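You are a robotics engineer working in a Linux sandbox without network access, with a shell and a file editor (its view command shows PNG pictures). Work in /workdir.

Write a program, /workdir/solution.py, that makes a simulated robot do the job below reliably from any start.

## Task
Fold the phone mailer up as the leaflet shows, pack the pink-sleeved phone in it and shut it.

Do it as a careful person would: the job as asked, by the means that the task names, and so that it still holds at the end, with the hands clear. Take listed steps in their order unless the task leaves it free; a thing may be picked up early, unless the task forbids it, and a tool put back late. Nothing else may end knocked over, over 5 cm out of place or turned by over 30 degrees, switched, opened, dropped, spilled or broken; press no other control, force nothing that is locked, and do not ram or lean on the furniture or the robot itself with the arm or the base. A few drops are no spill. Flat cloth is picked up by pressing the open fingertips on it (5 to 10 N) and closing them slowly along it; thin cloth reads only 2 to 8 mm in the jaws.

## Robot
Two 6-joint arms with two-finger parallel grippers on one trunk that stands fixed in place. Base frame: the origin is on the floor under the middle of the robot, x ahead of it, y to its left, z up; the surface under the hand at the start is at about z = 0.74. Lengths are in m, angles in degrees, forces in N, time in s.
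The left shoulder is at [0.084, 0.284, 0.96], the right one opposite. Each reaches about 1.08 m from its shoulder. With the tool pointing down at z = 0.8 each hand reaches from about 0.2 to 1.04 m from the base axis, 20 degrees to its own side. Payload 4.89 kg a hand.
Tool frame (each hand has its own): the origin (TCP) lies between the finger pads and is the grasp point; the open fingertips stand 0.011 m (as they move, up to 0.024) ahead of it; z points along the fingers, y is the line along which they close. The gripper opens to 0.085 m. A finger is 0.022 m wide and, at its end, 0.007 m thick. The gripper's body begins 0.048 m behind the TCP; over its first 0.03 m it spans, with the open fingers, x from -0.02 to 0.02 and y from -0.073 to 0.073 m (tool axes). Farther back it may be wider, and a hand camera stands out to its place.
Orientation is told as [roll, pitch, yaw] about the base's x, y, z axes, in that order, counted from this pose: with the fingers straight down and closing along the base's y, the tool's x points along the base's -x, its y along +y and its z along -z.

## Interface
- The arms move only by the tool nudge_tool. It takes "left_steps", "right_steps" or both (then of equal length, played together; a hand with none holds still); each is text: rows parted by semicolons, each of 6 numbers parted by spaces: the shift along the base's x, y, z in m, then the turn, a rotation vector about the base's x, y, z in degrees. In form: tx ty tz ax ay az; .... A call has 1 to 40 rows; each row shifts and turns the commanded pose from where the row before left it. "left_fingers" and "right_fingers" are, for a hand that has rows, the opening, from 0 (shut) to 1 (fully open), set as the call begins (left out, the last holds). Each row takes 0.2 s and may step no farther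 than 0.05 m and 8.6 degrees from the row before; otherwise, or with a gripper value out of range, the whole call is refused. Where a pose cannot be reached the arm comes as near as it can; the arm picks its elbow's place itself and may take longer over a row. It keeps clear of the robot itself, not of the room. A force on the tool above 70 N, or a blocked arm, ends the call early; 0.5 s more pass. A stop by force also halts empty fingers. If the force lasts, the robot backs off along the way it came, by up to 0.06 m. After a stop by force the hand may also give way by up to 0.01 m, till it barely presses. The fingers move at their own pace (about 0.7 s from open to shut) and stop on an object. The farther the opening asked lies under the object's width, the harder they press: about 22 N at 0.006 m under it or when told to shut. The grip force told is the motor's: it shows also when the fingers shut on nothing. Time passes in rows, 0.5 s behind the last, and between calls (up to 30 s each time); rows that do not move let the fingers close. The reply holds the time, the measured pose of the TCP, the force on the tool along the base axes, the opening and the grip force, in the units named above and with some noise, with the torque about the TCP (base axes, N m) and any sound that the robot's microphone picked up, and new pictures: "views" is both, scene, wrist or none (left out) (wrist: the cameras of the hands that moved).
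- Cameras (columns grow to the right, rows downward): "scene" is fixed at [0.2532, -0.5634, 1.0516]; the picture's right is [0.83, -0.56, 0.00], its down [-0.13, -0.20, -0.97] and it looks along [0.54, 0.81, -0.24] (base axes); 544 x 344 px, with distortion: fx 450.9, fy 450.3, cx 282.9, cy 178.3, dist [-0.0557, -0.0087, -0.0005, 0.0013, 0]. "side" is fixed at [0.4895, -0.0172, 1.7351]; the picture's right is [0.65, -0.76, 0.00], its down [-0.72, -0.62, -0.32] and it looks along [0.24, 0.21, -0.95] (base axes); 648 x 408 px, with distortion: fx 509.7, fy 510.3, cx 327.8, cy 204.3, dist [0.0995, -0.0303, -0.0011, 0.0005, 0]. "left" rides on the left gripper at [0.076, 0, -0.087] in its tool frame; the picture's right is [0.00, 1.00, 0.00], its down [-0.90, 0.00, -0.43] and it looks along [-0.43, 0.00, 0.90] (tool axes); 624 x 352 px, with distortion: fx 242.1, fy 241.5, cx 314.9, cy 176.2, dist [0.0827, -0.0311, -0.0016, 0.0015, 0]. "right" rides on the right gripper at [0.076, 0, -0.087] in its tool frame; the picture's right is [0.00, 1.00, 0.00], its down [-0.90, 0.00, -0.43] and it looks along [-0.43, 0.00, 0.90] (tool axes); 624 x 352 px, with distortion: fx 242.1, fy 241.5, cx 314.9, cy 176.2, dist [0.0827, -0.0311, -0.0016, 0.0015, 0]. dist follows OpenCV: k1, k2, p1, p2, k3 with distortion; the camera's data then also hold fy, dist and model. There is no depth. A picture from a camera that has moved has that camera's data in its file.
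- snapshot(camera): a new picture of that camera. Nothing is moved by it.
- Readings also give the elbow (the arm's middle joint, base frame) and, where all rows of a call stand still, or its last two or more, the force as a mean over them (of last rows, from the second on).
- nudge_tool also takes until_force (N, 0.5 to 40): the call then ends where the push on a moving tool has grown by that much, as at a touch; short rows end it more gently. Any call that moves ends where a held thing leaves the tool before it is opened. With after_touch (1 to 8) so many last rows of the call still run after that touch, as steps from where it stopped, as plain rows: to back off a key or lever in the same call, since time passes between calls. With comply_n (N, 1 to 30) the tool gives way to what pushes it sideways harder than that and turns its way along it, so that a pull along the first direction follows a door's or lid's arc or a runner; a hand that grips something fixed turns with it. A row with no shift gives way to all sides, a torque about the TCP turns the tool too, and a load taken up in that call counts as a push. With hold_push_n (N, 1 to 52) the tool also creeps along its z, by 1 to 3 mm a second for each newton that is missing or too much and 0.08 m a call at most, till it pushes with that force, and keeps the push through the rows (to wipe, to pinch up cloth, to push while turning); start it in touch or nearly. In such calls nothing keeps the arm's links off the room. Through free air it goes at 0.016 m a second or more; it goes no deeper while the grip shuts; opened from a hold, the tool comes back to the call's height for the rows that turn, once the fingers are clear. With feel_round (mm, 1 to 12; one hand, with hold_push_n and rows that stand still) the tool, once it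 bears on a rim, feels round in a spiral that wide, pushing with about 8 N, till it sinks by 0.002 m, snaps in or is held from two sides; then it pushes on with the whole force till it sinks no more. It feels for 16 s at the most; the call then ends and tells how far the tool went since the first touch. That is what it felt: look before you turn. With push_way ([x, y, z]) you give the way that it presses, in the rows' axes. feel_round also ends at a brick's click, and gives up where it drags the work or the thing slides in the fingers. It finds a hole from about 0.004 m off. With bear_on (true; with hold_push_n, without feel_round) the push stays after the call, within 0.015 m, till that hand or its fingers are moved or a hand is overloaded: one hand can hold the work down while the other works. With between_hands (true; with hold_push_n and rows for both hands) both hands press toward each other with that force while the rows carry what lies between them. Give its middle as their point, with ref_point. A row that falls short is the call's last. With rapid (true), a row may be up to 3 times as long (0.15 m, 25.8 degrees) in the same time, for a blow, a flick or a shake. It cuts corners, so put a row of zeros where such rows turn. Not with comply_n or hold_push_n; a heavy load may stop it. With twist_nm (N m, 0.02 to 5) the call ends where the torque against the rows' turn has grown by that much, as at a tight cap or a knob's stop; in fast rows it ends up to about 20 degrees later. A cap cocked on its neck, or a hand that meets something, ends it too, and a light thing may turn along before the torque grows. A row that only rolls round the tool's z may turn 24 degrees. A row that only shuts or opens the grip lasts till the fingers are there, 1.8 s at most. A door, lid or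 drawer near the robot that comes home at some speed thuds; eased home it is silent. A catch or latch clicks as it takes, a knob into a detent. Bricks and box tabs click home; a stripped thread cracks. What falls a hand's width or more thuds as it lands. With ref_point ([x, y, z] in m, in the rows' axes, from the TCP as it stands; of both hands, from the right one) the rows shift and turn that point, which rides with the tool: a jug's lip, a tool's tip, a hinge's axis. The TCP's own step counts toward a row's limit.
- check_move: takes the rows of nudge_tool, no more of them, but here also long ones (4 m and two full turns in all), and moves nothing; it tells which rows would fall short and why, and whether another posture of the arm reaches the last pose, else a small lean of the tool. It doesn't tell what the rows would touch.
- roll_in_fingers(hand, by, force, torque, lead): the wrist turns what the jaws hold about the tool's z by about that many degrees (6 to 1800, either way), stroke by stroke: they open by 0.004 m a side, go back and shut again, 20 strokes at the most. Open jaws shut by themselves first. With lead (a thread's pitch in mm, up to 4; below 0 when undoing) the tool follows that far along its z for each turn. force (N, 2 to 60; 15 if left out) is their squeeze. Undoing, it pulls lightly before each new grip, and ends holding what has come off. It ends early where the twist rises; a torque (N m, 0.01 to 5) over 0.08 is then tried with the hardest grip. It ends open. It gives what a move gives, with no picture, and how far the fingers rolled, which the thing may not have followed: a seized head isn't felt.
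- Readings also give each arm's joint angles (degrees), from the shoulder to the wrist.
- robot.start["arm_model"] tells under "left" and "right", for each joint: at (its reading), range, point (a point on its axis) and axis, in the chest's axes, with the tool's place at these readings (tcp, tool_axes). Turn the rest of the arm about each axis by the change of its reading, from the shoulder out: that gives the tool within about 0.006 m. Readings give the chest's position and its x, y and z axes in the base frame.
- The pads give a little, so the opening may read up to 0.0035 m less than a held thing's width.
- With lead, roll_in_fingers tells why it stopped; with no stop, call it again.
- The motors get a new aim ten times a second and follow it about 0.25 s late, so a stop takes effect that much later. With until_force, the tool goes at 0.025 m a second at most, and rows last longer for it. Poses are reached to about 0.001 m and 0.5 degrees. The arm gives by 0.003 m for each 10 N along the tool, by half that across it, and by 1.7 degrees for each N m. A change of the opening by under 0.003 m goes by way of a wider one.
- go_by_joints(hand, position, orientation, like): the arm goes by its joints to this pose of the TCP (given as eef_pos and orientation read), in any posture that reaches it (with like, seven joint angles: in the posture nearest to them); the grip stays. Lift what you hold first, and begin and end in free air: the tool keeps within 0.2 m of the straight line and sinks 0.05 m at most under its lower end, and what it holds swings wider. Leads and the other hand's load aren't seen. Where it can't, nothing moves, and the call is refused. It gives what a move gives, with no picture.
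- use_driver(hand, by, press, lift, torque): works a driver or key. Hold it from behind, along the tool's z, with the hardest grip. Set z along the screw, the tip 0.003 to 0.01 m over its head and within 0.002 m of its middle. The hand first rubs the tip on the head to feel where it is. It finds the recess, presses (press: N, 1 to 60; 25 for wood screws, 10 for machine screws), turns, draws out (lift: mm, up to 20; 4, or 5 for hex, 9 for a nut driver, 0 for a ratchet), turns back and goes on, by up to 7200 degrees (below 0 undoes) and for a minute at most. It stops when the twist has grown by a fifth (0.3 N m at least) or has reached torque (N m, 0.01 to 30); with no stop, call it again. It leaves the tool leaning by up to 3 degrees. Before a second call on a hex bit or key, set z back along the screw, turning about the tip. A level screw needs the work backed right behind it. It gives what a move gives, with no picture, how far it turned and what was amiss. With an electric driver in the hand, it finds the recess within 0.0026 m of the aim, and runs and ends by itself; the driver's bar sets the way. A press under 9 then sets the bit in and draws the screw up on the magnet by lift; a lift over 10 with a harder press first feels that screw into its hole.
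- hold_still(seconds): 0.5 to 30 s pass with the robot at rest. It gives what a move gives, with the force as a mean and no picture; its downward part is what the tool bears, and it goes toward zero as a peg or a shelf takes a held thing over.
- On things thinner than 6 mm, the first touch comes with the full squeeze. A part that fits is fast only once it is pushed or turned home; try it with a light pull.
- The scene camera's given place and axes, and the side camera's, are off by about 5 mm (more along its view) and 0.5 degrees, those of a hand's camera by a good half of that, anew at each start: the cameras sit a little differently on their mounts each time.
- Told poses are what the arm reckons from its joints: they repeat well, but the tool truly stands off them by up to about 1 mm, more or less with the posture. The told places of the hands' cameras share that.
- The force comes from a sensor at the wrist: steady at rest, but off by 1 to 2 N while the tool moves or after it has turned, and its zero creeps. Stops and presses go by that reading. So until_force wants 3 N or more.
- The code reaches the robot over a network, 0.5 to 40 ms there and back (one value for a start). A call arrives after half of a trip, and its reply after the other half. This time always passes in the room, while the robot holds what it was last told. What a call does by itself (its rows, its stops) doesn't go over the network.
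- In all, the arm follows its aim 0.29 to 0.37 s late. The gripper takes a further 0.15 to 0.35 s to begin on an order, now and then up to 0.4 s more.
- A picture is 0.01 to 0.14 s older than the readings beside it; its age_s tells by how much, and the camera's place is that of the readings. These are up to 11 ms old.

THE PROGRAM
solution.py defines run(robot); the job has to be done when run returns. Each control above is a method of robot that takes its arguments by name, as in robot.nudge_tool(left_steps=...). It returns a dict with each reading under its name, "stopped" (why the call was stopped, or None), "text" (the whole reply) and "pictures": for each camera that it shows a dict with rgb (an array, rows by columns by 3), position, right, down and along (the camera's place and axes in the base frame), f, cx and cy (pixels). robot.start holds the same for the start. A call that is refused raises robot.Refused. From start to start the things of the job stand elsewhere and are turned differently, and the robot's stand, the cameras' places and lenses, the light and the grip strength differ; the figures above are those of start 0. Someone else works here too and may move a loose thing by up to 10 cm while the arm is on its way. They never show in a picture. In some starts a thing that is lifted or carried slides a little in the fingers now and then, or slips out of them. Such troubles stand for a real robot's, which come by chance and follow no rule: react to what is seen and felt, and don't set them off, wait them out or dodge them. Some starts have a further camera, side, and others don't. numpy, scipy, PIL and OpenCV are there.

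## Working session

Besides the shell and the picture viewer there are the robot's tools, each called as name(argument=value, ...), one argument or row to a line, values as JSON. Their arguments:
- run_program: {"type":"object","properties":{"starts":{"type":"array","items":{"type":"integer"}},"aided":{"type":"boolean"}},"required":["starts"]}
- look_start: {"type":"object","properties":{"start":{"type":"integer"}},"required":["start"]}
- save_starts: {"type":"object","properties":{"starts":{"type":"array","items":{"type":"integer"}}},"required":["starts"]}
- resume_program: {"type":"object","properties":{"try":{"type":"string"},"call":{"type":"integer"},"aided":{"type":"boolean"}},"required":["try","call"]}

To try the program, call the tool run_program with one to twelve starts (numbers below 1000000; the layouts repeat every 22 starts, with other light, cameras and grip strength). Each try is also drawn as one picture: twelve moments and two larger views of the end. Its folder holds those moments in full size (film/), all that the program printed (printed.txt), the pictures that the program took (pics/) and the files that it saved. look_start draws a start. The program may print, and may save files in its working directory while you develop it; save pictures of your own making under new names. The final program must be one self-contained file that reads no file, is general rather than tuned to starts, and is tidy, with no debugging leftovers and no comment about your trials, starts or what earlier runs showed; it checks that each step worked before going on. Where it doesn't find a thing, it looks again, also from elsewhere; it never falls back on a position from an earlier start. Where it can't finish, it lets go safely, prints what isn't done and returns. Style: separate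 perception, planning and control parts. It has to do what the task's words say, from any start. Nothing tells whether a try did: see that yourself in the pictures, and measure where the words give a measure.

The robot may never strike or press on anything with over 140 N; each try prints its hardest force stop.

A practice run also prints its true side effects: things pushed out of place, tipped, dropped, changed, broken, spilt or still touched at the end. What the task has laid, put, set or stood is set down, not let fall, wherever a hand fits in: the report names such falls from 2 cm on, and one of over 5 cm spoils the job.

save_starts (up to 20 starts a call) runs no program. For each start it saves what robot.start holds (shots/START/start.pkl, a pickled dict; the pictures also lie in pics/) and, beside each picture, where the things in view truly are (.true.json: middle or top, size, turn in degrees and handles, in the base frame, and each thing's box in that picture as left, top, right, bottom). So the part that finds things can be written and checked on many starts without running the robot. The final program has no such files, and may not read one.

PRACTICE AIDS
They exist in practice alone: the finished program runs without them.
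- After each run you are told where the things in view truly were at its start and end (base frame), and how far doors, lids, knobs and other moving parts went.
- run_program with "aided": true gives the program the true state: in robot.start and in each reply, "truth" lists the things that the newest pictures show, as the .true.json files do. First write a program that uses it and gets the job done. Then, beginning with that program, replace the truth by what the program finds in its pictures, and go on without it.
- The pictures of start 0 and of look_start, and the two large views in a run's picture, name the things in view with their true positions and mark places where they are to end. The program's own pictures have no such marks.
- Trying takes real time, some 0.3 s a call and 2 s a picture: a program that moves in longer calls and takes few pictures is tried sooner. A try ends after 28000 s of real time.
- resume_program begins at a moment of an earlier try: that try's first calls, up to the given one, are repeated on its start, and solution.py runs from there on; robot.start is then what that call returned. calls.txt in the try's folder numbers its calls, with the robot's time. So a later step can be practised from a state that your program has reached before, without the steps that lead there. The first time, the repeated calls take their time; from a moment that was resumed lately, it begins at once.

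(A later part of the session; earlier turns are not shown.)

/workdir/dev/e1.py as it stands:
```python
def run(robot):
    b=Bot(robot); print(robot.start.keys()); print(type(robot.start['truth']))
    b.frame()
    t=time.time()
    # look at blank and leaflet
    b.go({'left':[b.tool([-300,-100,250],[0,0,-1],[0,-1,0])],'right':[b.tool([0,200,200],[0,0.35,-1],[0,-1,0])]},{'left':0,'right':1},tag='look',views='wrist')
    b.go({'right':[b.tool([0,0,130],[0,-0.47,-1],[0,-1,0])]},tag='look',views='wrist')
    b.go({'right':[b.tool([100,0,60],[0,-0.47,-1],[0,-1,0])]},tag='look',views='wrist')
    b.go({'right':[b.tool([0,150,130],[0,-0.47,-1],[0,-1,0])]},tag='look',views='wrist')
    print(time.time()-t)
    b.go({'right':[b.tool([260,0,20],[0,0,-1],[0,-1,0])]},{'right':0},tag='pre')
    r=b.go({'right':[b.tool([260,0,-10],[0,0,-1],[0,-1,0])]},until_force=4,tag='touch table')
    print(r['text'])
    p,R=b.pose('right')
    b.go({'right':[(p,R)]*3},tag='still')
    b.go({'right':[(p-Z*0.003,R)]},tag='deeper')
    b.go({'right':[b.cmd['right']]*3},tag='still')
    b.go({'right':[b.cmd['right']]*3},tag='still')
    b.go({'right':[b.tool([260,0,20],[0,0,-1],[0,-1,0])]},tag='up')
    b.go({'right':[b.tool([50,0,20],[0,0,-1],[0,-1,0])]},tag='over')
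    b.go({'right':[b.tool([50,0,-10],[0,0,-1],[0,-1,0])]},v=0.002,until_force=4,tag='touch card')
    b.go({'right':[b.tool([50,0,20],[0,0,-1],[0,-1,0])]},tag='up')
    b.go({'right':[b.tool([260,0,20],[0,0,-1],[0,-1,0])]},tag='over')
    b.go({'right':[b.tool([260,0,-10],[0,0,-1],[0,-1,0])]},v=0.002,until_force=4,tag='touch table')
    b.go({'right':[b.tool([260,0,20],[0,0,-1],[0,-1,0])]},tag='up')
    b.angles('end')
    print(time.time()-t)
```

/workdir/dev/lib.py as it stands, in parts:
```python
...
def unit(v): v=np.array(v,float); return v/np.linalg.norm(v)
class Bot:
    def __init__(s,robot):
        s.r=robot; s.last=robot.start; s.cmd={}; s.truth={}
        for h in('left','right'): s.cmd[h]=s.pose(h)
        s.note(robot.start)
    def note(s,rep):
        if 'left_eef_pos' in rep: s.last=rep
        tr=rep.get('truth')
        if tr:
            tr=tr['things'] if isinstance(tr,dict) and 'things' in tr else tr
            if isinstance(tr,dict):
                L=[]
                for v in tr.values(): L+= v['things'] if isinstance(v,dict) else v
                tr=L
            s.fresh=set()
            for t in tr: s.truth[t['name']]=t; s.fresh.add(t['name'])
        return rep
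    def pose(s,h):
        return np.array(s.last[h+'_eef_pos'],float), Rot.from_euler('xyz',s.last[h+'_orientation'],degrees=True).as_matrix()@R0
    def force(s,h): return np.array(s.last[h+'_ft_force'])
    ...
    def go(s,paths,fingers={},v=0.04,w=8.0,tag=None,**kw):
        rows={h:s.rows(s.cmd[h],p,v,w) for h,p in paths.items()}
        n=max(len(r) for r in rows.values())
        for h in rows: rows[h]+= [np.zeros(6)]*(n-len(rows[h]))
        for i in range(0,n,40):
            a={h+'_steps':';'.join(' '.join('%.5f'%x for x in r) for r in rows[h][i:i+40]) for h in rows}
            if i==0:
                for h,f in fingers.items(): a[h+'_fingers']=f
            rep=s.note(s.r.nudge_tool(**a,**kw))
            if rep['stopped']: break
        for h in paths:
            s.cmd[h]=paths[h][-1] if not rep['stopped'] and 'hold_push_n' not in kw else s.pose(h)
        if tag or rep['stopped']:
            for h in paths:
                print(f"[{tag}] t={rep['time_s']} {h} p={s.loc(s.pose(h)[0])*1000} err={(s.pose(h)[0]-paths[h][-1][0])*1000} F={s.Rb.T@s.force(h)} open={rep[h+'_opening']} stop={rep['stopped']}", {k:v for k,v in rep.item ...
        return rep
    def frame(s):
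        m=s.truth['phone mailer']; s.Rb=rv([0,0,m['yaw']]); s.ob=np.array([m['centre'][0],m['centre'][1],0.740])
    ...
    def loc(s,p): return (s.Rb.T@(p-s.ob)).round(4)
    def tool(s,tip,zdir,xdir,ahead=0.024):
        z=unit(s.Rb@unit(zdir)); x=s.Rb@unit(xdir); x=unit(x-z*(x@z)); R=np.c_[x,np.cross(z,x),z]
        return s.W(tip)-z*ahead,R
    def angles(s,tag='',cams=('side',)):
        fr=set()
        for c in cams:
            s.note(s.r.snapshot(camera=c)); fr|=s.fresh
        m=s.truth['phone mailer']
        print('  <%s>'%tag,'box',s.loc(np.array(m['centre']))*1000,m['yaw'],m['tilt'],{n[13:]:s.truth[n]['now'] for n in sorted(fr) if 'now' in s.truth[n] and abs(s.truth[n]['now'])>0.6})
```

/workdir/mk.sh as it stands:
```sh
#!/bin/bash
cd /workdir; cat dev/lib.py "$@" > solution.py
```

```bash
cd /workdir; ls runs/003_start9 runs/003_start9/pics; head -30 runs/003_start9/printed.txt | cut -c1-250; cat runs/003_start9/calls.txt | cut -c1-200 | head -8
```

```text
runs/003_start9:
calls.txt
film
film.png
pics
printed.txt
solution.py

runs/003_start9/pics:
000_left.json
000_left.png
000_right.json
000_right.png
000_scene.json
000_scene.png
000_side.json
000_side.png
001_left.json
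001_left.png
001_right.json
001_right.png
002_right.json
002_right.png
003_right.json
003_right.png
005_right.json
005_right.png
022_side.json
022_side.png
dict_keys(['stopped', 'text', 'time_s', 'left_eef_pos', 'left_orientation', 'left_ft_force', 'left_wrist_torque', 'left_opening', 'left_finger_force', 'left_joint angles', 'left_elbow', 'right_eef_pos', 'right_orientation', 'right_ft_force', 'right_w
<class 'list'>
[look] t=2.7 left p=[-300.1 -100.4  273.8] err=[-0.4308  0.0928 -0.2   ] F=[ 0.3068 -0.1894  0.    ] open=0.0 stop=None {}
[look] t=2.7 right p=[ -0.7 191.5 222.5] err=[-0.5546  0.7032 -0.1526] F=[ 0.2069 -0.1929  0.8   ] open=0.0851 stop=None {}
[look] t=4.5 right p=[ -0.9  10.  151.8] err=[-0.2024  0.9563  0.0794] F=[-0.0964 -0.1034 -0.6   ] open=0.0851 stop=None {}
[look] t=6.0 right p=[100.2   9.6  81.2] err=[-0.6125 -0.2046 -0.5206] F=[ 0.0174 -0.4997 -0.5   ] open=0.0851 stop=None {}
[look] t=7.1 right p=[ 62.4  64.7 106.9] err=[-97.6111 -59.0088 -44.8206] F=[0.0964 0.1034 0.    ] open=0.0851 stop=None {}
11.30454707145691
[pre] t=9.8 right p=[315.1 -87.5  24.3] err=[-89.3261 -52.0584 -19.7   ] F=[-23.0098  14.2056  59.8   ] open=0.0 stop=None {}
[touch table] t=10.4 right p=[316.8 -88.3  24.4] err=[-90.2261 -53.6584  10.4   ] F=[ 0.6939 -2.6774  3.7   ] open=0.0 stop=stopped in row 1 (right hand): the force on the tool changed by as much as was asked; the commanded pose now lies on the row's
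time_s: 10.4
left_eef_pos: [0.6292, 0.3286, 1.0136]
left_orientation: [0.1, -0.2, -2.1]
left_ft_force: [0.1, -0.8, -0.6]
left_wrist_torque: [0.15, 0.0, 0.01]
left_opening: 0.0
left_finger_force: 20.2
left_joint angles: [-4.3, 11.8, 0.0, 96.1, 108.2, 90.1, -6.3]
left_elbow: [0.147, 0.4189, 1.3762]
right_eef_pos: [0.6197, -0.2885, 0.7644]
right_orientation: [1.7, -1.7, -2.1]
right_ft_force: [-2.7, -0.6, 3.7]
right_wrist_torque: [-0.02, 0.02, -0.03]
right_opening: 0.0
right_finger_force: 15.7
right_joint angles: [-1.0, 31.6, 0.0, 112.9, 146.2, 88.3, 1.1]
right_elbow: [0.2829, -0.417, 1.3221]
right joints allow a turn about the tool's z of: [170.0, -170.0]
chest position: [-0.0, -0.0, 0.96]
chest axes: [[1.0, -0.0001, 0.0], [0.0001, 1.0, -0.0002], [0.0, 0.0002, 1.0]]
1 2.7 s nudge_tool
2 4.5 s nudge_tool
3 6.0 s nudge_tool
4 7.1 s nudge_tool
5 9.8 s nudge_tool
6 10.4 s nudge_tool
7 11.7 s nudge_tool
8 12.5 s nudge_tool
```

View /workdir/runs/003_start9/film.png

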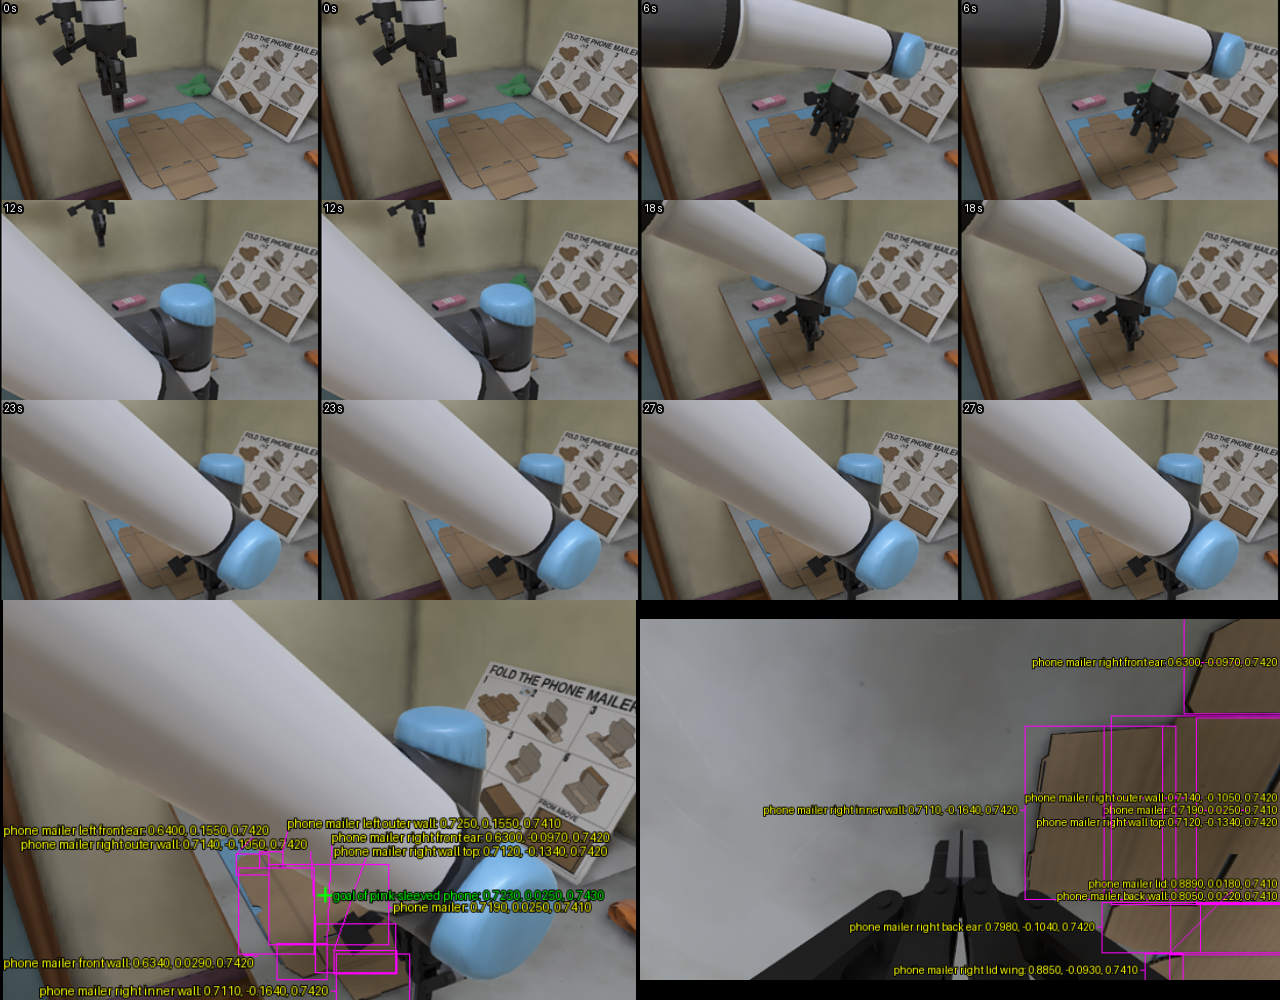

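```bash
cd /workdir; cat > dev/rect.py <<'E'
import cv2, json, numpy as np
def load(p):
    c=json.load(open(p+'.json')); c['bgr']=cv2.imread(p+'.png'); return c
def proj(c,P):
    P=np.asarray(P,float); d=P-np.array(c['position'])
    x=d@np.array(c['right']); y=d@np.array(c['down']); z=d@np.array(c['along'])
    x=x/z; y=y/z; k1,k2,p1,p2,k3=c['dist']; r2=x*x+y*y; g=1+k1*r2+k2*r2*r2+k3*r2**3
    u=c['f']*(x*g+2*p1*x*y+p2*(r2+2*x*x))+c['cx']; v=c['fy']*(y*g+p1*(r2+2*y*y)+2*p2*x*y)+c['cy']
    bad=(z<=0)|(r2>2.6)
    return np.stack([np.where(bad,-1e4,u),np.where(bad,-1e4,v)],-1)
def rect(c,o,yaw,x0,x1,y0,y1,s=3,z=0.743):
    X,Y=np.meshgrid(np.arange(x0,x1,1/s),np.arange(y1,y0,-1/s)); a=np.radians(yaw)
    P=np.stack([o[0]+(X*np.cos(a)-Y*np.sin(a))/1000,o[1]+(X*np.sin(a)+Y*np.cos(a))/1000,np.full_like(X,z)],-1)
    uv=proj(c,P).astype(np.float32)
    return cv2.remap(c['bgr'],uv[...,0],uv[...,1],cv2.INTER_CUBIC)
def grid(im,x0,x1,y0,y1,s,step=20):
    for x in range(int(np.ceil(x0/step)*step),x1,step):
        u=int((x-x0)*s); cv2.line(im,(u,0),(u,8),(0,255,255),1); cv2.putText(im,str(x),(u-10,20),0,0.35,(0,255,255),1)
        for y in range(int(np.ceil(y0/step)*step),y1,step): cv2.circle(im,(u,int((y1-y)*s)),1,(0,255,255),-1)
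    for y in range(int(np.ceil(y0/step)*step),y1,step):
        v=int((y1-y)*s); cv2.putText(im,str(y),(2,v+3),0,0.35,(0,255,255),1)
    return im
E
python3 -c "
import sys; sys.path.insert(0,'dev')
from rect import *
c=load('runs/003_start9/pics/002_right')
cv2.imwrite('tmp/a.png',grid(rect(c,[0.719,0.025],-92,-240,240,-130,290,3),-240,240,-130,290,3))
cv2.imwrite('tmp/b.png',cv2.resize(cv2.rotate(cv2.imread('runs/003_start9/pics/001_right.png'),cv2.ROTATE_180),None,fx=2,fy=2,interpolation=cv2.INTER_CUBIC))
"
```

```text
(no output)
```

View /workdir/tmp/a.png

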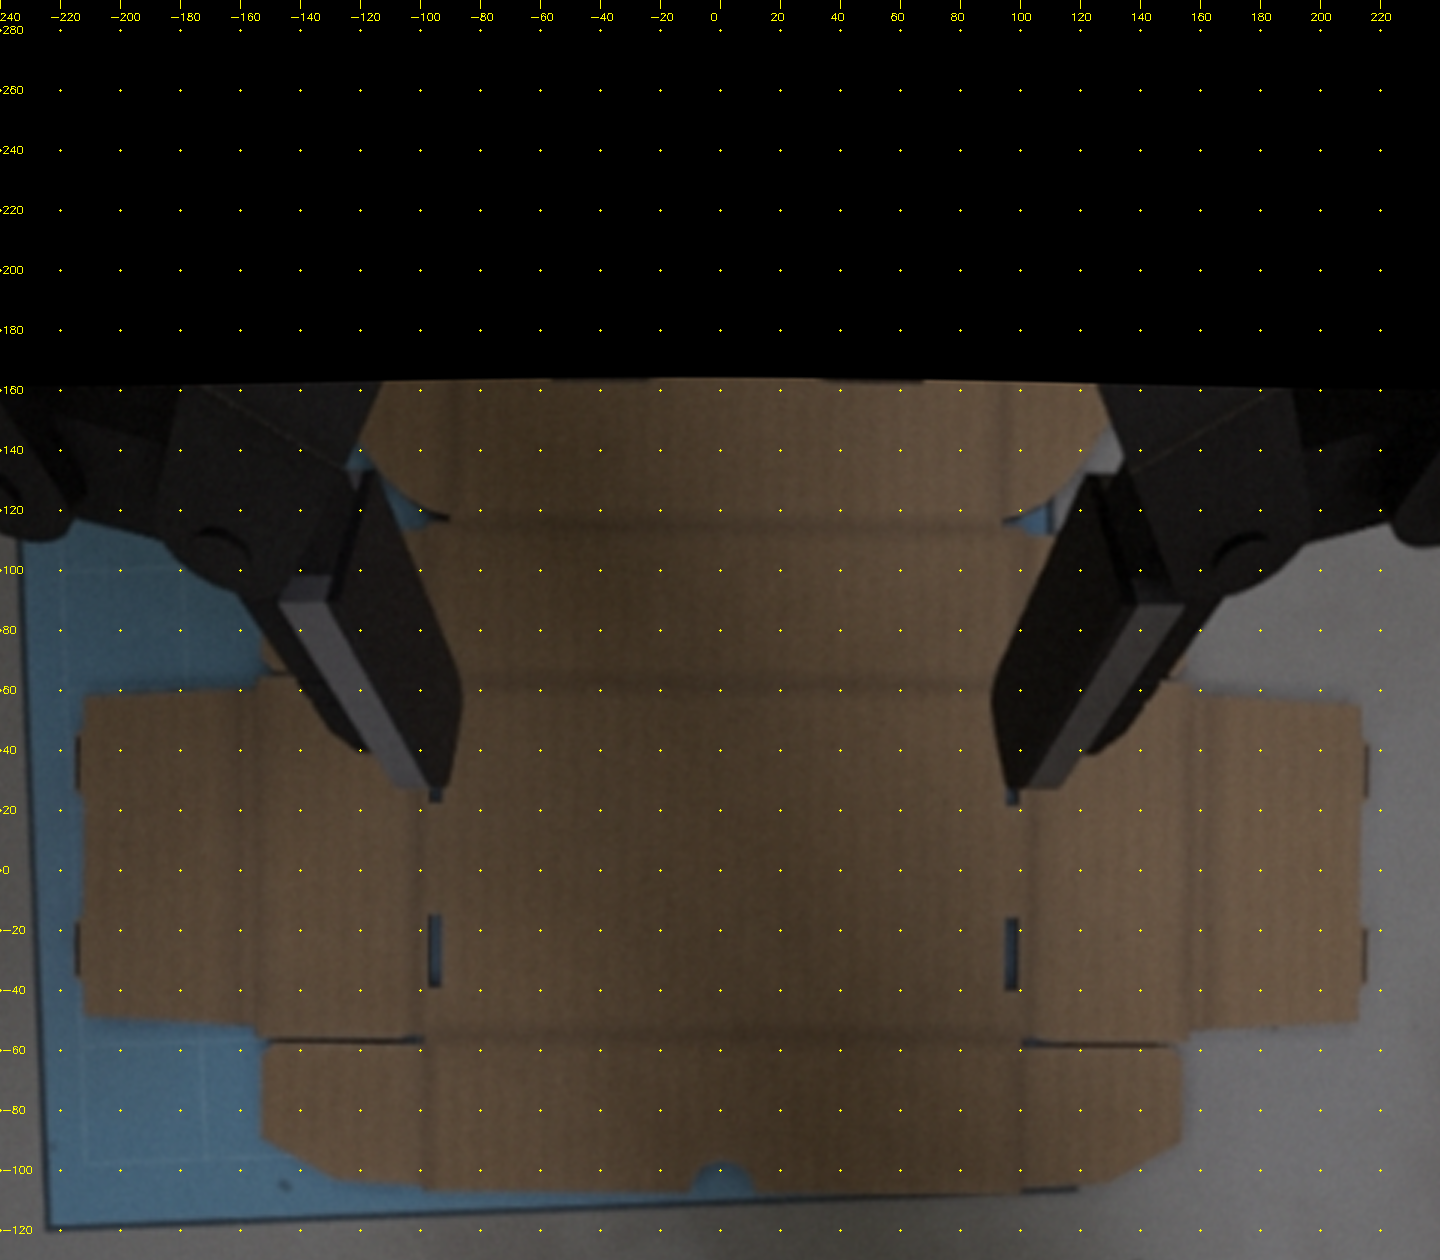

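View /workdir/tmp/b.png

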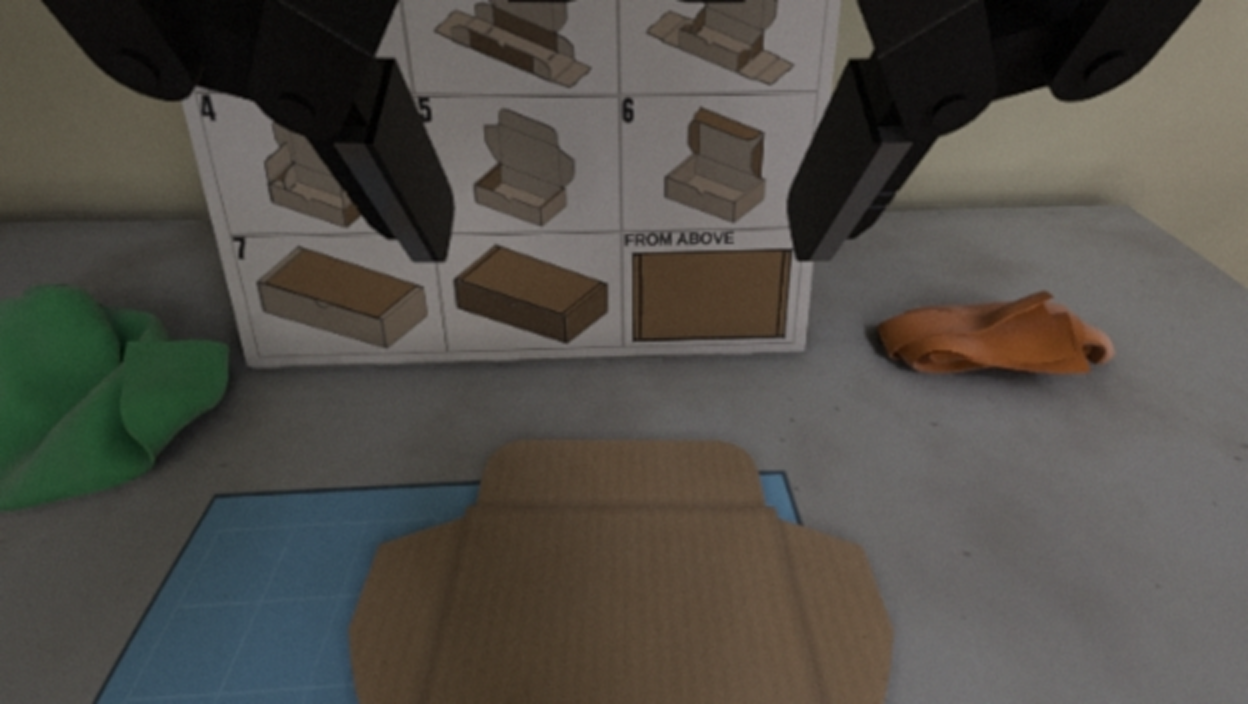

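```bash
cd /workdir; cat > tmp/t.py <<'E'
import sys,glob; sys.path.insert(0,'dev')
from rect import *
ims=[]
for s in [1,2,3,4,5,7,9,10,12,13,14,15,16,17,18,19,20]:
    T={t['name']:t for t in json.load(open(f'shots/{s}/pics/000_side.true.json'))['things']}
    m=T['phone mailer']; c=load(f'shots/{s}/pics/000_side')
    ims.append(rect(c,m['centre'],m['yaw'],-240,240,-130,290,3).astype(np.float32))
def feat(im):
    im=cv2.GaussianBlur(im,(0,0),2)+1
    f=np.log(im[...,2]/im[...,0]); f-=np.median(f[600:900,500:900]); return np.clip(f,-0.3,0).astype(np.float32)
ref=np.mean([feat(i) for i in ims],0)
for it in range(2):
    out=[]
    for im in ims:
        w=np.eye(2,3,dtype=np.float32)
        _,w=cv2.findTransformECC(cv2.GaussianBlur(ref,(0,0),4),cv2.GaussianBlur(feat(im),(0,0),4),w,cv2.MOTION_AFFINE,(3,30,1e-4))
        o=cv2.warpAffine(im,w,im.shape[1::-1],flags=cv2.INTER_LINEAR|cv2.WARP_INVERSE_MAP)
        out.append(o*np.array([90,125,160])/np.median(o[600:900,500:900].reshape(-1,3),0))
    ref=np.mean([feat(i.astype(np.float32)) for i in out],0)
a=np.clip(np.median(out,0),0,255).astype(np.uint8)
cv2.imwrite('tmp/avg.png',a)
cv2.imwrite('tmp/a.png',grid(a.copy(),-240,240,-130,290,3,10)[:, 600:])
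E
python3 tmp/t.py; python3 -c "
import cv2,sys; sys.path.insert(0,'dev')
from rect import *
a=cv2.imread('tmp/avg.png'); cv2.imwrite('tmp/a.png',grid(a,-240,240,-130,290,3,20))"
```

```text
(no output)
```

View /workdir/tmp/a.png

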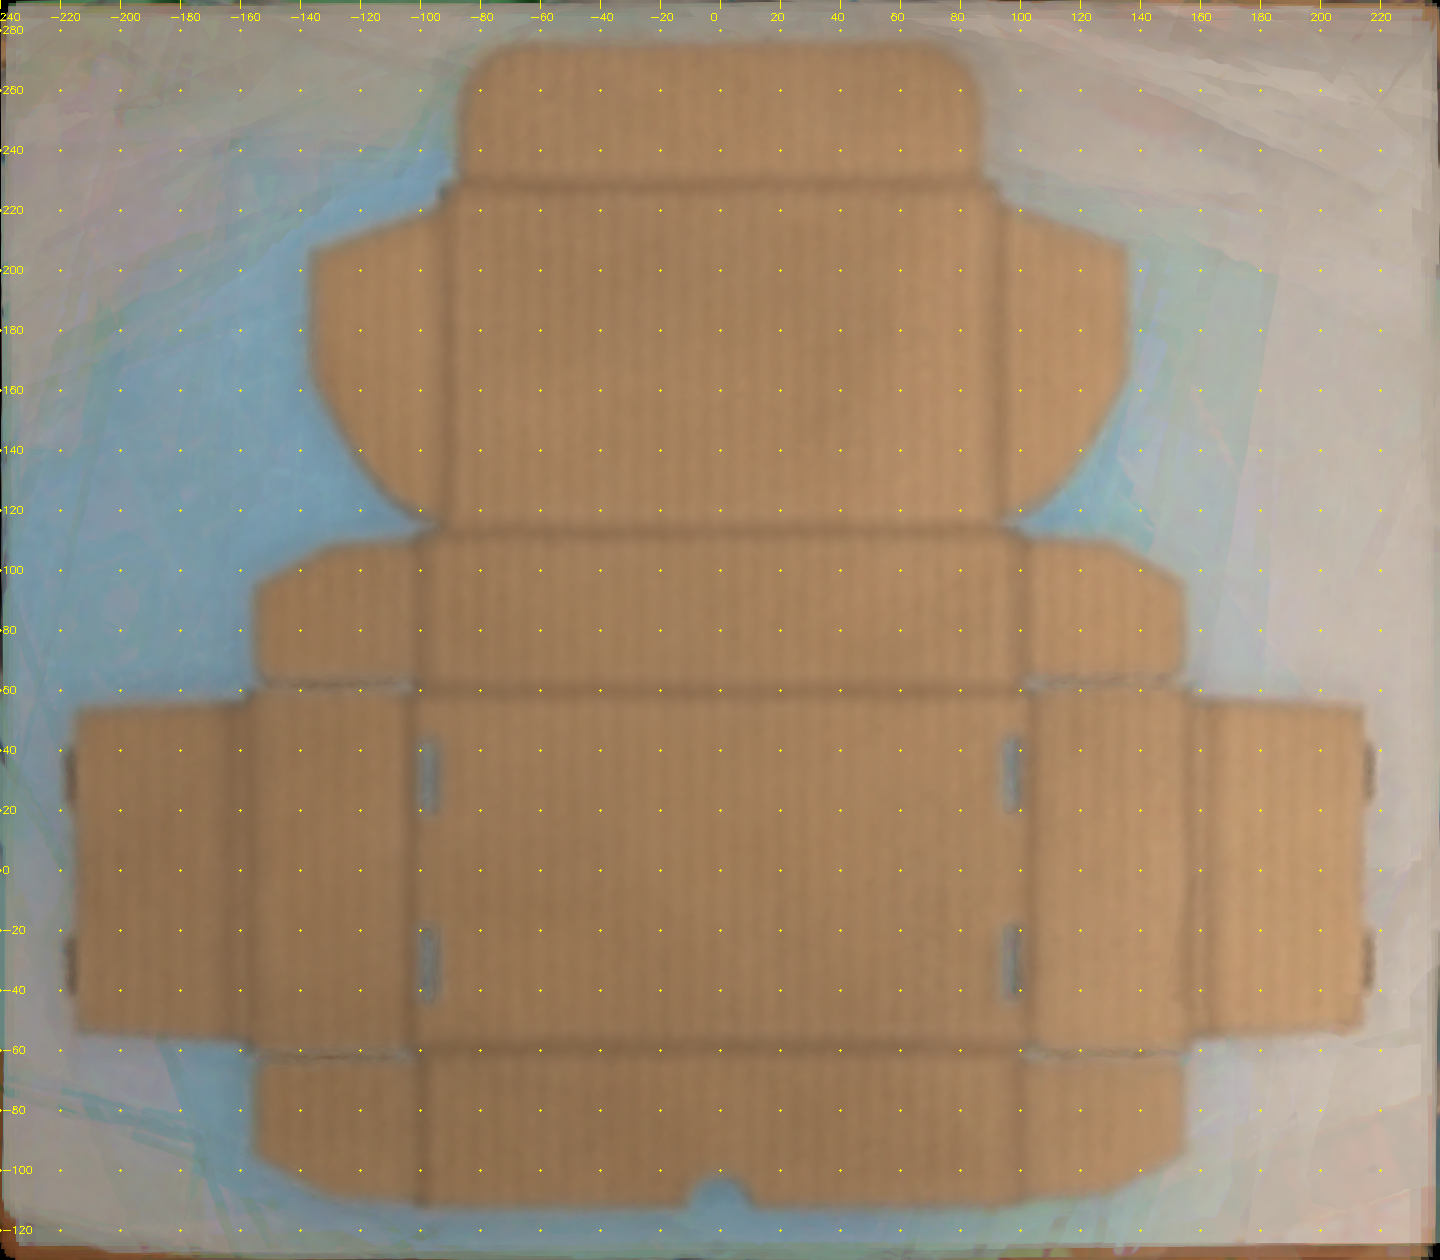

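```bash
cd /workdir; python3 - <<'E'
s=open('dev/lib.py').read()
s=s.replace("""            if rep['stopped']: break
""","""            extra=[l for l in rep['text'].split('\\n') if not l.startswith(('time_s','left_','right_','chest','left joints','right joints'))]
            extra=[l for l in extra if 'changed by as much' not in l]
            if extra: print('   !!',extra)
            if rep['stopped']: break
""")
s=s.replace("""        if tag or rep['stopped']:""","""            if not rep['stopped'] and np.linalg.norm(s.pose(h)[0]-s.cmd[h][0])>0.015:
                print('SHORT',tag,h,s.loc(s.pose(h)[0]),s.loc(s.cmd[h][0])); raise Stop()
        if tag or rep['stopped']:""")
s=s.replace("class Bot:","class Stop(Exception): pass\nclass Bot:")
a=s.index("                print(f\"[{tag}]"); b=s.index("        return rep\n    def frame")
s=s[:a]+"""                p,R=s.pose(h); ah=0.024 if rep[h+'_opening']<0.03 else 0.011
                f=lambda v:' '.join('%.1f'%x for x in v)
                print(f"[{tag}] t={rep['time_s']} {h[0]} tip={f(s.loc(p+R[:,2]*ah)*1000)} err={f(s.Rb.T@(p-paths[h][-1][0])*1000)} F={f(s.Rb.T@s.force(h))} o={rep[h+'_opening']}"+(' STOP' if rep['stopped'] else ''))
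"""+s[b:]
s=s.replace("    def angles(","""    def still(s,h,tag,n=3): return s.go({h:[s.cmd[h]]*n},tag=tag)
    def shift(s,h,d,**kw):
        p,R=s.cmd[h]; return s.go({h:[(p+s.Rb@np.array(d,float)/1000,R)]},**kw)
    def angles(""")
s+='''
def run(robot):
    b=Bot(robot); b.frame()
    try: main(b)
    except Stop: print('stopped early')
'''
open('dev/lib.py','w').write(s)
E
cat > dev/e2.py <<'E'
def main(b):
    D=[0,0,-1]
    L=lambda z:b.tool([-180,0,z],[0.3,0,-1],[-1,0,0],0.011)
    F=lambda y,z:b.tool([40,y-11,z],D,[0,-1,0])
    b.go({'left':[L(150),L(15)],'right':[F(-120,150),F(-120,10)]},{'left':1,'right':0},tag='pre')
    b.go({'left':[L(-10)]},v=0.003,until_force=4,tag='touch')
    b.shift('left',[0,0,-6],tag='press')
    b.go({'right':[F(-120,-5)]},v=0.002,until_force=3,tag='table')
    b.go({'right':[F(-118,0.6)]},tag='hover')
    b.still('right','zero')
    b.go({'right':[F(-111,0.6)]},v=0.002,tag='edge')
    b.still('right','edge')
    def arc(a,r):
        a=np.radians(a); return F(-59-r*np.cos(a),0.6+r*np.sin(a))
    for a in [5,10,20,30]:
        b.go({'right':[arc(a,52)]},v=0.003); b.still('right','arc%d'%a)
    b.angles('30',('right',))
    for y in [-95,-80,-60]:
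        b.go({'right':[F(y,35)]},v=0.005); b.still('right','y%d'%y)
    b.angles('90',('right',))
    b.go({'right':[F(-125,35)]},v=0.01); b.angles('rest',('right',))
    for y,z in [(-48,38),(-36,32),(-26,24)]:
        b.go({'right':[F(-70,30),F(y,z)]},v=0.008); b.still('right','y%d'%y); b.angles('over',('right',))
        b.go({'right':[F(-70,35),F(-125,35)]},v=0.01); b.angles('rest',('right',))
    b.r.hold_still(seconds=20); b.angles('later',('right','scene'))
E
./mk.sh dev/e2.py
```

```text
(no output)
```

run_program(
  starts=[9],
  aided=true,
)

```text
start 9: the program ran to its end; ended at 74 s after 44 calls; force stops 0; side effects: post mailer left inner is still touched; picture: runs/004_start9/film.png
truly, at the start (base frame, m): phone mailer middle [0.719, 0.025, 0.741], turned -92.0 degrees; pink-sleeved phone middle [0.719, 0.349, 0.75], turned 103.0 degrees; phone mailer inside top [0.723, 0.025, 0.743], turned -92.0 degrees; phone mailer right front ear middle [0.63, -0.097, 0.741], turned to -0.0 degrees (shut 90.0, open 0.0); phone mailer front wall middle [0.634, 0.029, 0.741], turned to 0.0 degrees (shut 90.0, open 0.0); phone mailer right outer wall middle [0.714, -0.105, 0.741], turned to -0.0 degrees (shut 90.0, open 0.0); phone mailer right wall top middle [0.712, -0.134, 0.741], turned to 0.0 degrees (shut 90.0, open 0.0); phone mailer right inner wall middle [0.711, -0.164, 0.741], turned to 0.0 degrees (shut 90.0, open 0.0); phone mailer right back ear middle [0.798, -0.104, 0.741], turned to 0.0 degrees (shut 90.0, open 0.0); phone mailer left front ear middle [0.64, 0.155, 0.741], turned to -0.0 degrees (shut 90.0, open 0.0); phone mailer left inner wall middle [0.727, 0.214, 0.741], turned to 0.0 degrees (shut 90.0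, open 0.0); phone mailer back wall middle [0.805, 0.022, 0.741], turned to -0.0 degrees (shut 90.0, open 0.0); phone mailer left wall top middle [0.726, 0.185, 0.741], turned to 0.0 degrees (shut 90.0, open 0.0); phone mailer left outer wall middle [0.725, 0.155, 0.741], turned to -0.0 degrees (shut 90.0, open 0.0); phone mailer right lid wing middle [0.885, -0.093, 0.741], turned to 0.0 degrees (shut 90.0, open 0.0); phone mailer left back ear middle [0.809, 0.147, 0.741], turned to 0.0 degrees (shut 90.0, open 0.0)
truly, at the end (base frame, m): phone mailer middle [0.72, 0.025, 0.742], turned -92.0 degrees; pink-sleeved phone middle [0.719, 0.349, 0.75], turned 103.0 degrees; phone mailer inside top [0.724, 0.025, 0.743], turned -92.0 degrees; phone mailer left inner wall middle [0.727, 0.215, 0.741], turned to 0.0 degrees (shut 90.0, open 0.0); phone mailer left wall top middle [0.726, 0.185, 0.741], turned to -0.0 degrees (shut 90.0, open 0.0); phone mailer left outer wall middle [0.725, 0.155, 0.741], turned to -0.0 degrees (shut 90.0, open 0.0); phone mailer front wall middle [0.635, 0.029, 0.741], turned to 0.0 degrees (shut 90.0, open 0.0); phone mailer left front ear middle [0.641, 0.154, 0.741], turned to -0.0 degrees (shut 90.0, open 0.0); phone mailer left back ear middle [0.809, 0.148, 0.742], turned to -0.0 degrees (shut 90.0, open 0.0); phone mailer right front ear middle [0.632, -0.097, 0.741], turned to 0.0 degrees (shut 90.0, open 0.0); phone mailer right outer wall middle [0.716, -0.104, 0.742], turned to -0.0 degrees (shut 90.0, open 0.0); phone mailer left lid wing middle [0.895, 0.13, 0.741], turned to 0.0 degrees (shut 90.0, open 0.0); phone mailer right wall top middle [0.715, -0.134, 0.742], turned to -0.0 degrees (shut 90.0, open 0.0); phone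 mailer back wall middle [0.806, 0.022, 0.742], turned to -0.0 degrees (shut 90.0, open 0.0); phone mailer right inner wall middle [0.714, -0.164, 0.742], turned to 0.0 degrees (shut 90.0, open 0.0); phone mailer right back ear middle [0.8, -0.103, 0.742], turned to -0.0 degrees (shut 90.0, open 0.0)
truly, parts that move: phone mailer right front ear turns from 90 (shut) to 0 (open) degrees: -0 at the start, -0 to -0 on the way, 0 at the end; phone mailer front wall turns from 90 (shut) to 0 (open) degrees: 0 at the start, 0 to 0 on the way, 0 at the end; phone mailer right outer wall turns from 90 (shut) to 0 (open) degrees: -0 at the start, -0 to -0 on the way, -0 at the end; phone mailer right wall top turns from 90 (shut) to 0 (open) degrees: 0 at the start, 0 to 0 on the way, -0 at the end; phone mailer right inner wall turns from 90 (shut) to 0 (open) degrees: 0 at the start, 0 to 0 on the way, 0 at the end; phone mailer right back ear turns from 90 (shut) to 0 (open) degrees: 0 at the start, 0 to 0 on the way, -0 at the end; phone mailer left front ear turns from 90 (shut) to 0 (open) degrees: -0 at the start, -0 to -0 on the way, -0 at the end; phone mailer left inner wall turns from 90 (shut) to 0 (open) degrees: 0 at the start, 0 to 0 on the way, 0 at the end
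[pre] t=3.9 l tip=-180.0 -0.8 14.7 err=-0.0 -0.8 -0.3 F=-1.8 1.0 3.7 o=0.0851
[pre] t=3.9 r tip=39.9 -130.8 9.9 err=-0.0 0.3 -0.1 F=-0.1 -0.3 -0.1 o=0.0
[touch] t=5.5 l tip=-180.0 -1.0 6.3 err=-0.0 -1.0 16.3 F=-0.6 -0.1 0.4 o=0.0851 STOP
[press] t=6.3 l tip=-180.0 -0.9 5.8 err=-0.0 0.1 5.5 F=0.2 -3.3 12.4 o=0.0857
[table] t=8.4 r tip=40.2 -131.2 0.0 err=0.3 -0.1 5.0 F=0.3 0.0 0.3 o=0.0 STOP
[hover] t=9.2 r tip=40.1 -128.9 0.1 err=0.2 0.2 -0.5 F=0.0 0.0 0.1 o=0.0
[zero] t=10.5 r tip=40.1 -129.0 0.1 err=0.2 0.1 -0.5 F=0.0 -0.1 -0.2 o=0.0
[edge] t=11.9 r tip=39.7 -121.6 0.3 err=-0.2 0.5 -0.3 F=0.2 -0.4 -0.2 o=0.0
[edge] t=13.1 r tip=39.6 -121.5 0.3 err=-0.3 0.6 -0.3 F=0.3 -0.6 0.1 o=0.0
[arc5] t=15.4 r tip=39.4 -121.6 5.3 err=-0.5 0.3 0.2 F=0.1 0.1 -0.4 o=0.0
[arc10] t=17.6 r tip=39.8 -121.0 9.5 err=-0.2 0.3 -0.1 F=0.4 0.0 -0.4 o=0.0
[arc20] t=20.3 r tip=39.8 -118.5 17.8 err=-0.1 0.5 -0.6 F=0.1 0.0 -0.7 o=0.0
[arc30] t=23.0 r tip=39.6 -114.4 27.0 err=-0.3 0.7 0.4 F=0.1 0.1 -0.3 o=0.0
  <30> box [-0.  1.  2.] -92.0 0 {}
[y-95] t=25.4 r tip=39.5 -105.8 35.0 err=-0.4 0.3 0.0 F=0.3 -0.3 -0.3 o=0.0
[y-80] t=27.9 r tip=39.5 -90.6 35.5 err=-0.4 0.5 0.5 F=0.2 0.1 -0.2 o=0.0
[y-60] t=30.6 r tip=40.0 -70.3 35.3 err=0.1 0.8 0.3 F=0.2 -0.4 -0.3 o=0.0
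  <90> box [-0.  1.  2.] -92.0 0 {}
  <rest> box [-0.  1.  2.] -92.0 0 {}
[y-48] t=36.5 r tip=40.5 -59.3 38.0 err=0.6 -0.2 0.0 F=0.4 0.2 -0.3 o=0.0
  <over> box [-0.  1.  2.] -92.0 0 {}
  <rest> box [-0.  1.  2.] -92.0 0 {}
[y-36] t=43.2 r tip=40.0 -47.9 32.2 err=0.1 -0.8 0.2 F=0.3 -0.2 -0.3 o=0.0
  <over> box [-0.  1.  2.] -92.0 0 {}
  <rest> box [-0.  1.  2.] -92.0 0 {}
[y-26] t=50.4 r tip=40.9 -37.9 24.3 err=0.9 -0.8 0.3 F=-0.2 -0.4 -0.1 o=0.0
  <over> box [-0.  1.  2.] -92.0 0 {}
  <rest> box [-0.  1.  2.] -92.0 0 {}
  <later> box [-0.  1.  2.] -92.0 0 {}
```

```bash
cd /workdir; python3 - <<'E'
s=open('dev/e2.py').read()
s=s.replace("b.tool([-180,0,z],[0.3,0,-1],[-1,0,0],0.011)","b.tool([25,20,z],[0.6,0,-1],[-1,0,0],0.02)").replace("{'left':1,'right':0}","{'left':0.5,'right':0}").replace("L(15)","L(20)")
s=s.replace("[40,y-11,z]","[30,y-11,z]").replace("F(-118,0.6)","F(-118,1.0)").replace("F(-111,0.6)","F(-109.5,1.0)").replace("0.6+r*","1.0+r*").replace("arc(a,52)","arc(a,50.5)")
s=s.replace("[(-48,38),(-36,32),(-26,24)]","[(-48,38),(-36,32)]")
open('dev/e2.py','w').write(s)
E
./mk.sh dev/e2.py
```

```text
(no output)
```

run_program(
  starts=[9],
  aided=true,
)

```text
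start 9: the program ran to its end; ended at 67 s after 39 calls; force stops 0; side effects: post mailer is still touched; picture: runs/005_start9/film.png
truly, at the start (base frame, m): phone mailer middle [0.719, 0.025, 0.741], turned -92.0 degrees; pink-sleeved phone middle [0.719, 0.349, 0.75], turned 103.0 degrees; phone mailer inside top [0.723, 0.025, 0.743], turned -92.0 degrees; phone mailer right front ear middle [0.63, -0.097, 0.741], turned to -0.0 degrees (shut 90.0, open 0.0); phone mailer front wall middle [0.634, 0.029, 0.741], turned to 0.0 degrees (shut 90.0, open 0.0); phone mailer right outer wall middle [0.714, -0.105, 0.741], turned to -0.0 degrees (shut 90.0, open 0.0); phone mailer right wall top middle [0.712, -0.134, 0.741], turned to 0.0 degrees (shut 90.0, open 0.0); phone mailer right inner wall middle [0.711, -0.164, 0.741], turned to 0.0 degrees (shut 90.0, open 0.0); phone mailer right back ear middle [0.798, -0.104, 0.741], turned to 0.0 degrees (shut 90.0, open 0.0); phone mailer left front ear middle [0.64, 0.155, 0.741], turned to -0.0 degrees (shut 90.0, open 0.0); phone mailer left inner wall middle [0.727, 0.214, 0.741], turned to 0.0 degrees (shut 90.0, open 0.0); phone mailer back wall middle [0.805, 0.022, 0.741], turned to -0.0 degrees (shut 90.0, open 0.0); phone mailer left wall top middle [0.726, 0.185, 0.741], turned to 0.0 degrees (shut 90.0, open 0.0); phone mailer left outer wall middle [0.725, 0.155, 0.741], turned to -0.0 degrees (shut 90.0, open 0.0); phone mailer right lid wing middle [0.885, -0.093, 0.741], turned to 0.0 degrees (shut 90.0, open 0.0); phone mailer left back ear middle [0.809, 0.147, 0.741], turned to 0.0 degrees (shut 90.0, open 0.0)
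truly, at the end (base frame, m): phone mailer middle [0.721, 0.025, 0.741], turned -92.0 degrees; pink-sleeved phone middle [0.719, 0.349, 0.75], turned 103.0 degrees; phone mailer inside top [0.725, 0.025, 0.743], turned -92.0 degrees; phone mailer back wall middle [0.807, 0.022, 0.741], turned to 0.0 degrees (shut 90.0, open 0.0); phone mailer front wall middle [0.636, 0.028, 0.742], turned to 1.3 degrees (shut 90.0, open 0.0); phone mailer right outer wall middle [0.717, -0.105, 0.741], turned to 0.0 degrees (shut 90.0, open 0.0); phone mailer right front ear middle [0.633, -0.098, 0.742], turned to 0.0 degrees (shut 90.0, open 0.0); phone mailer right back ear middle [0.801, -0.104, 0.742], turned to 0.0 degrees (shut 90.0, open 0.0); phone mailer left outer wall middle [0.726, 0.155, 0.741], turned to 0.0 degrees (shut 90.0, open 0.0); phone mailer right wall top middle [0.716, -0.135, 0.742], turned to -0.0 degrees (shut 90.0, open 0.0); phone mailer lid middle [0.891, 0.019, 0.741], turned to -0.0 degrees (shut 90.0, open 0.0); phone mailer left back ear middle [0.81, 0.148, 0.742], turned to 0.0 degrees (shut 90.0, open 0.0); phone mailer left front ear middle [0.642, 0.154, 0.742], turned to 0.0 degrees (shut 90.0, open 0.0); phone mailer left wall top middle [0.727, 0.185, 0.742], turned to -0.0 degrees (shut 90.0, open 0.0); phone mailer right inner wall middle [0.715, -0.164, 0.742], turned to -0.0 degrees (shut 90.0, open 0.0); phone mailer right lid wing middle [0.888, -0.092, 0.741], turned to 0.0 degrees (shut 90.0, open 0.0)
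truly, parts that move: phone mailer right front ear turns from 90 (shut) to 0 (open) degrees: -0 at the start, -0 to -0 on the way, 0 at the end; phone mailer front wall turns from 90 (shut) to 0 (open) degrees: 0 at the start, 0 to 1.3 on the way, 1.3 at the end; phone mailer right outer wall turns from 90 (shut) to 0 (open) degrees: -0 at the start, -0 to -0 on the way, 0 at the end; phone mailer right wall top turns from 90 (shut) to 0 (open) degrees: 0 at the start, 0 to 0 on the way, -0 at the end; phone mailer right inner wall turns from 90 (shut) to 0 (open) degrees: 0 at the start, 0 to 0 on the way, -0 at the end; phone mailer right back ear turns from 90 (shut) to 0 (open) degrees: 0 at the start, 0 to 0 on the way, 0 at the end; phone mailer left front ear turns from 90 (shut) to 0 (open) degrees: -0 at the start, -0 to -0 on the way, 0 at the end; phone mailer left inner wall turns from 90 (shut) to 0 (open) degrees: 0 at the start, 0 to 0 on the way, 0 at the end
[pre] t=3.9 l tip=20.0 19.5 28.3 err=-0.4 -0.5 0.6 F=-1.8 1.0 4.0 o=0.0428
[pre] t=3.9 r tip=29.3 -130.8 9.9 err=-0.6 0.2 -0.1 F=-0.2 -0.3 0.0 o=0.0
[touch] t=5.5 l tip=20.2 19.6 18.5 err=-0.2 -0.4 20.8 F=-0.7 -0.2 0.7 o=0.0428 STOP
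[press] t=6.4 l tip=20.2 19.9 18.0 err=-0.0 0.3 5.5 F=-0.5 -2.6 11.6 o=0.0437
[table] t=8.3 r tip=29.7 -130.8 0.0 err=-0.2 0.2 5.0 F=0.3 0.3 0.6 o=0.0 STOP
[hover] t=9.8 r tip=29.7 -128.8 0.9 err=-0.3 0.2 -0.1 F=-0.1 -0.0 0.0 o=0.0
[zero] t=11.1 r tip=29.7 -128.8 0.9 err=-0.3 0.2 -0.1 F=-0.1 0.1 -0.2 o=0.0
[edge] t=12.7 r tip=29.9 -121.5 1.3 err=-0.0 -0.9 0.3 F=0.2 -2.6 0.7 o=0.0
[edge] t=13.9 r tip=29.9 -121.5 1.3 err=-0.0 -0.9 0.3 F=0.4 -2.9 0.6 o=0.0
[arc5] t=16.2 r tip=30.3 -120.7 5.2 err=0.3 -0.4 -0.2 F=0.2 0.2 -0.3 o=0.0
[arc10] t=18.4 r tip=29.9 -119.6 10.1 err=-0.1 0.1 0.3 F=0.3 0.2 -0.4 o=0.0
[arc20] t=20.9 r tip=30.0 -117.2 17.8 err=0.0 0.2 -0.5 F=0.1 0.5 -0.7 o=0.0
[arc30] t=23.4 r tip=30.2 -113.6 26.0 err=0.3 0.1 -0.2 F=0.2 0.2 -0.5 o=0.0
  <30> box [-0.1  2.   1. ] -92.0 0 {'front wall': 1.3}
[y-95] t=25.8 r tip=29.6 -105.9 34.7 err=-0.4 0.1 -0.3 F=0.1 0.1 -0.3 o=0.0
[y-80] t=28.3 r tip=29.7 -91.1 34.5 err=-0.3 -0.1 -0.5 F=0.1 -0.2 -0.1 o=0.0
[y-60] t=31.0 r tip=29.5 -70.6 35.2 err=-0.4 0.4 0.2 F=0.2 0.2 -0.2 o=0.0
  <90> box [-0.1  2.   1. ] -92.0 0 {'front wall': 1.3}
  <rest> box [-0.1  2.   1. ] -92.0 0 {'front wall': 1.3}
[y-48] t=36.9 r tip=30.4 -60.0 38.3 err=0.4 -1.0 0.3 F=0.1 -0.3 -0.2 o=0.0
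  <over> box [-0.1  2.   1. ] -92.0 0 {'front wall': 1.3}
  <rest> box [-0.1  2.   1. ] -92.0 0 {'front wall': 1.3}
[y-36] t=43.9 r tip=30.2 -48.1 33.0 err=0.4 -1.2 1.0 F=4.2 -1.4 3.4 o=0.0
  <over> box [-0.1  3.   1. ] -92.0 0 {'front wall': 1.3}
  <rest> box [-0.1  2.   1. ] -92.0 0 {'front wall': 1.3}
  <later> box [-0.1  2.   1. ] -92.0 0 {'front wall': 1.3}
```

```bash
cd /workdir; cat > dev/e2.py <<'E'
def main(b):
    D=[0,0,-1]
    L=lambda z:b.tool([20,25,z],[0.6,0,-1],[-1,0,0])
    F=lambda y,z:b.tool([30,y-11,z],D,[0,-1,0])
    b.go({'left':[L(150),L(20)],'right':[F(-120,150),F(-120,10)]},{'left':0,'right':0},tag='pre')
    b.go({'left':[L(-10)]},v=0.003,until_force=4,tag='touch')
    b.shift('left',[0,0,-10],tag='press')
    b.go({'right':[F(-118,1.0)]},tag='hover')
    b.go({'right':[F(-110,1.0)]},v=0.002,tag='edge')
    b.still('right','edge')
    for i in range(4):
        b.shift('right',[0,1,0]); b.still('right','edge')
        if (b.Rb.T@b.force('right'))[1]<-7: break
    b.angles('pushed',('right',))
    for i in range(6):
        b.shift('right',[0,0.1+0.25*i,3]); b.still('right','up')
        if i%2: b.angles('up',('right',))
    for y in [-95,-80,-60]:
        b.go({'right':[F(y,30)]},v=0.005); b.still('right','y%d'%y)
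    b.angles('90',('right',))
    b.go({'right':[F(-125,35)]},v=0.01); b.angles('rest',('right',))
    for y,z in [(-48,38),(-36,32)]:
        b.go({'right':[F(-70,30),F(y,z)]},v=0.008); b.still('right','y%d'%y); b.angles('over',('right',))
        b.go({'right':[F(-70,35),F(-125,35)]},v=0.01); b.angles('rest',('right',))
    b.r.hold_still(seconds=20); b.angles('later',('right','scene'))
E
./mk.sh dev/e2.py
```

```text
(no output)
```

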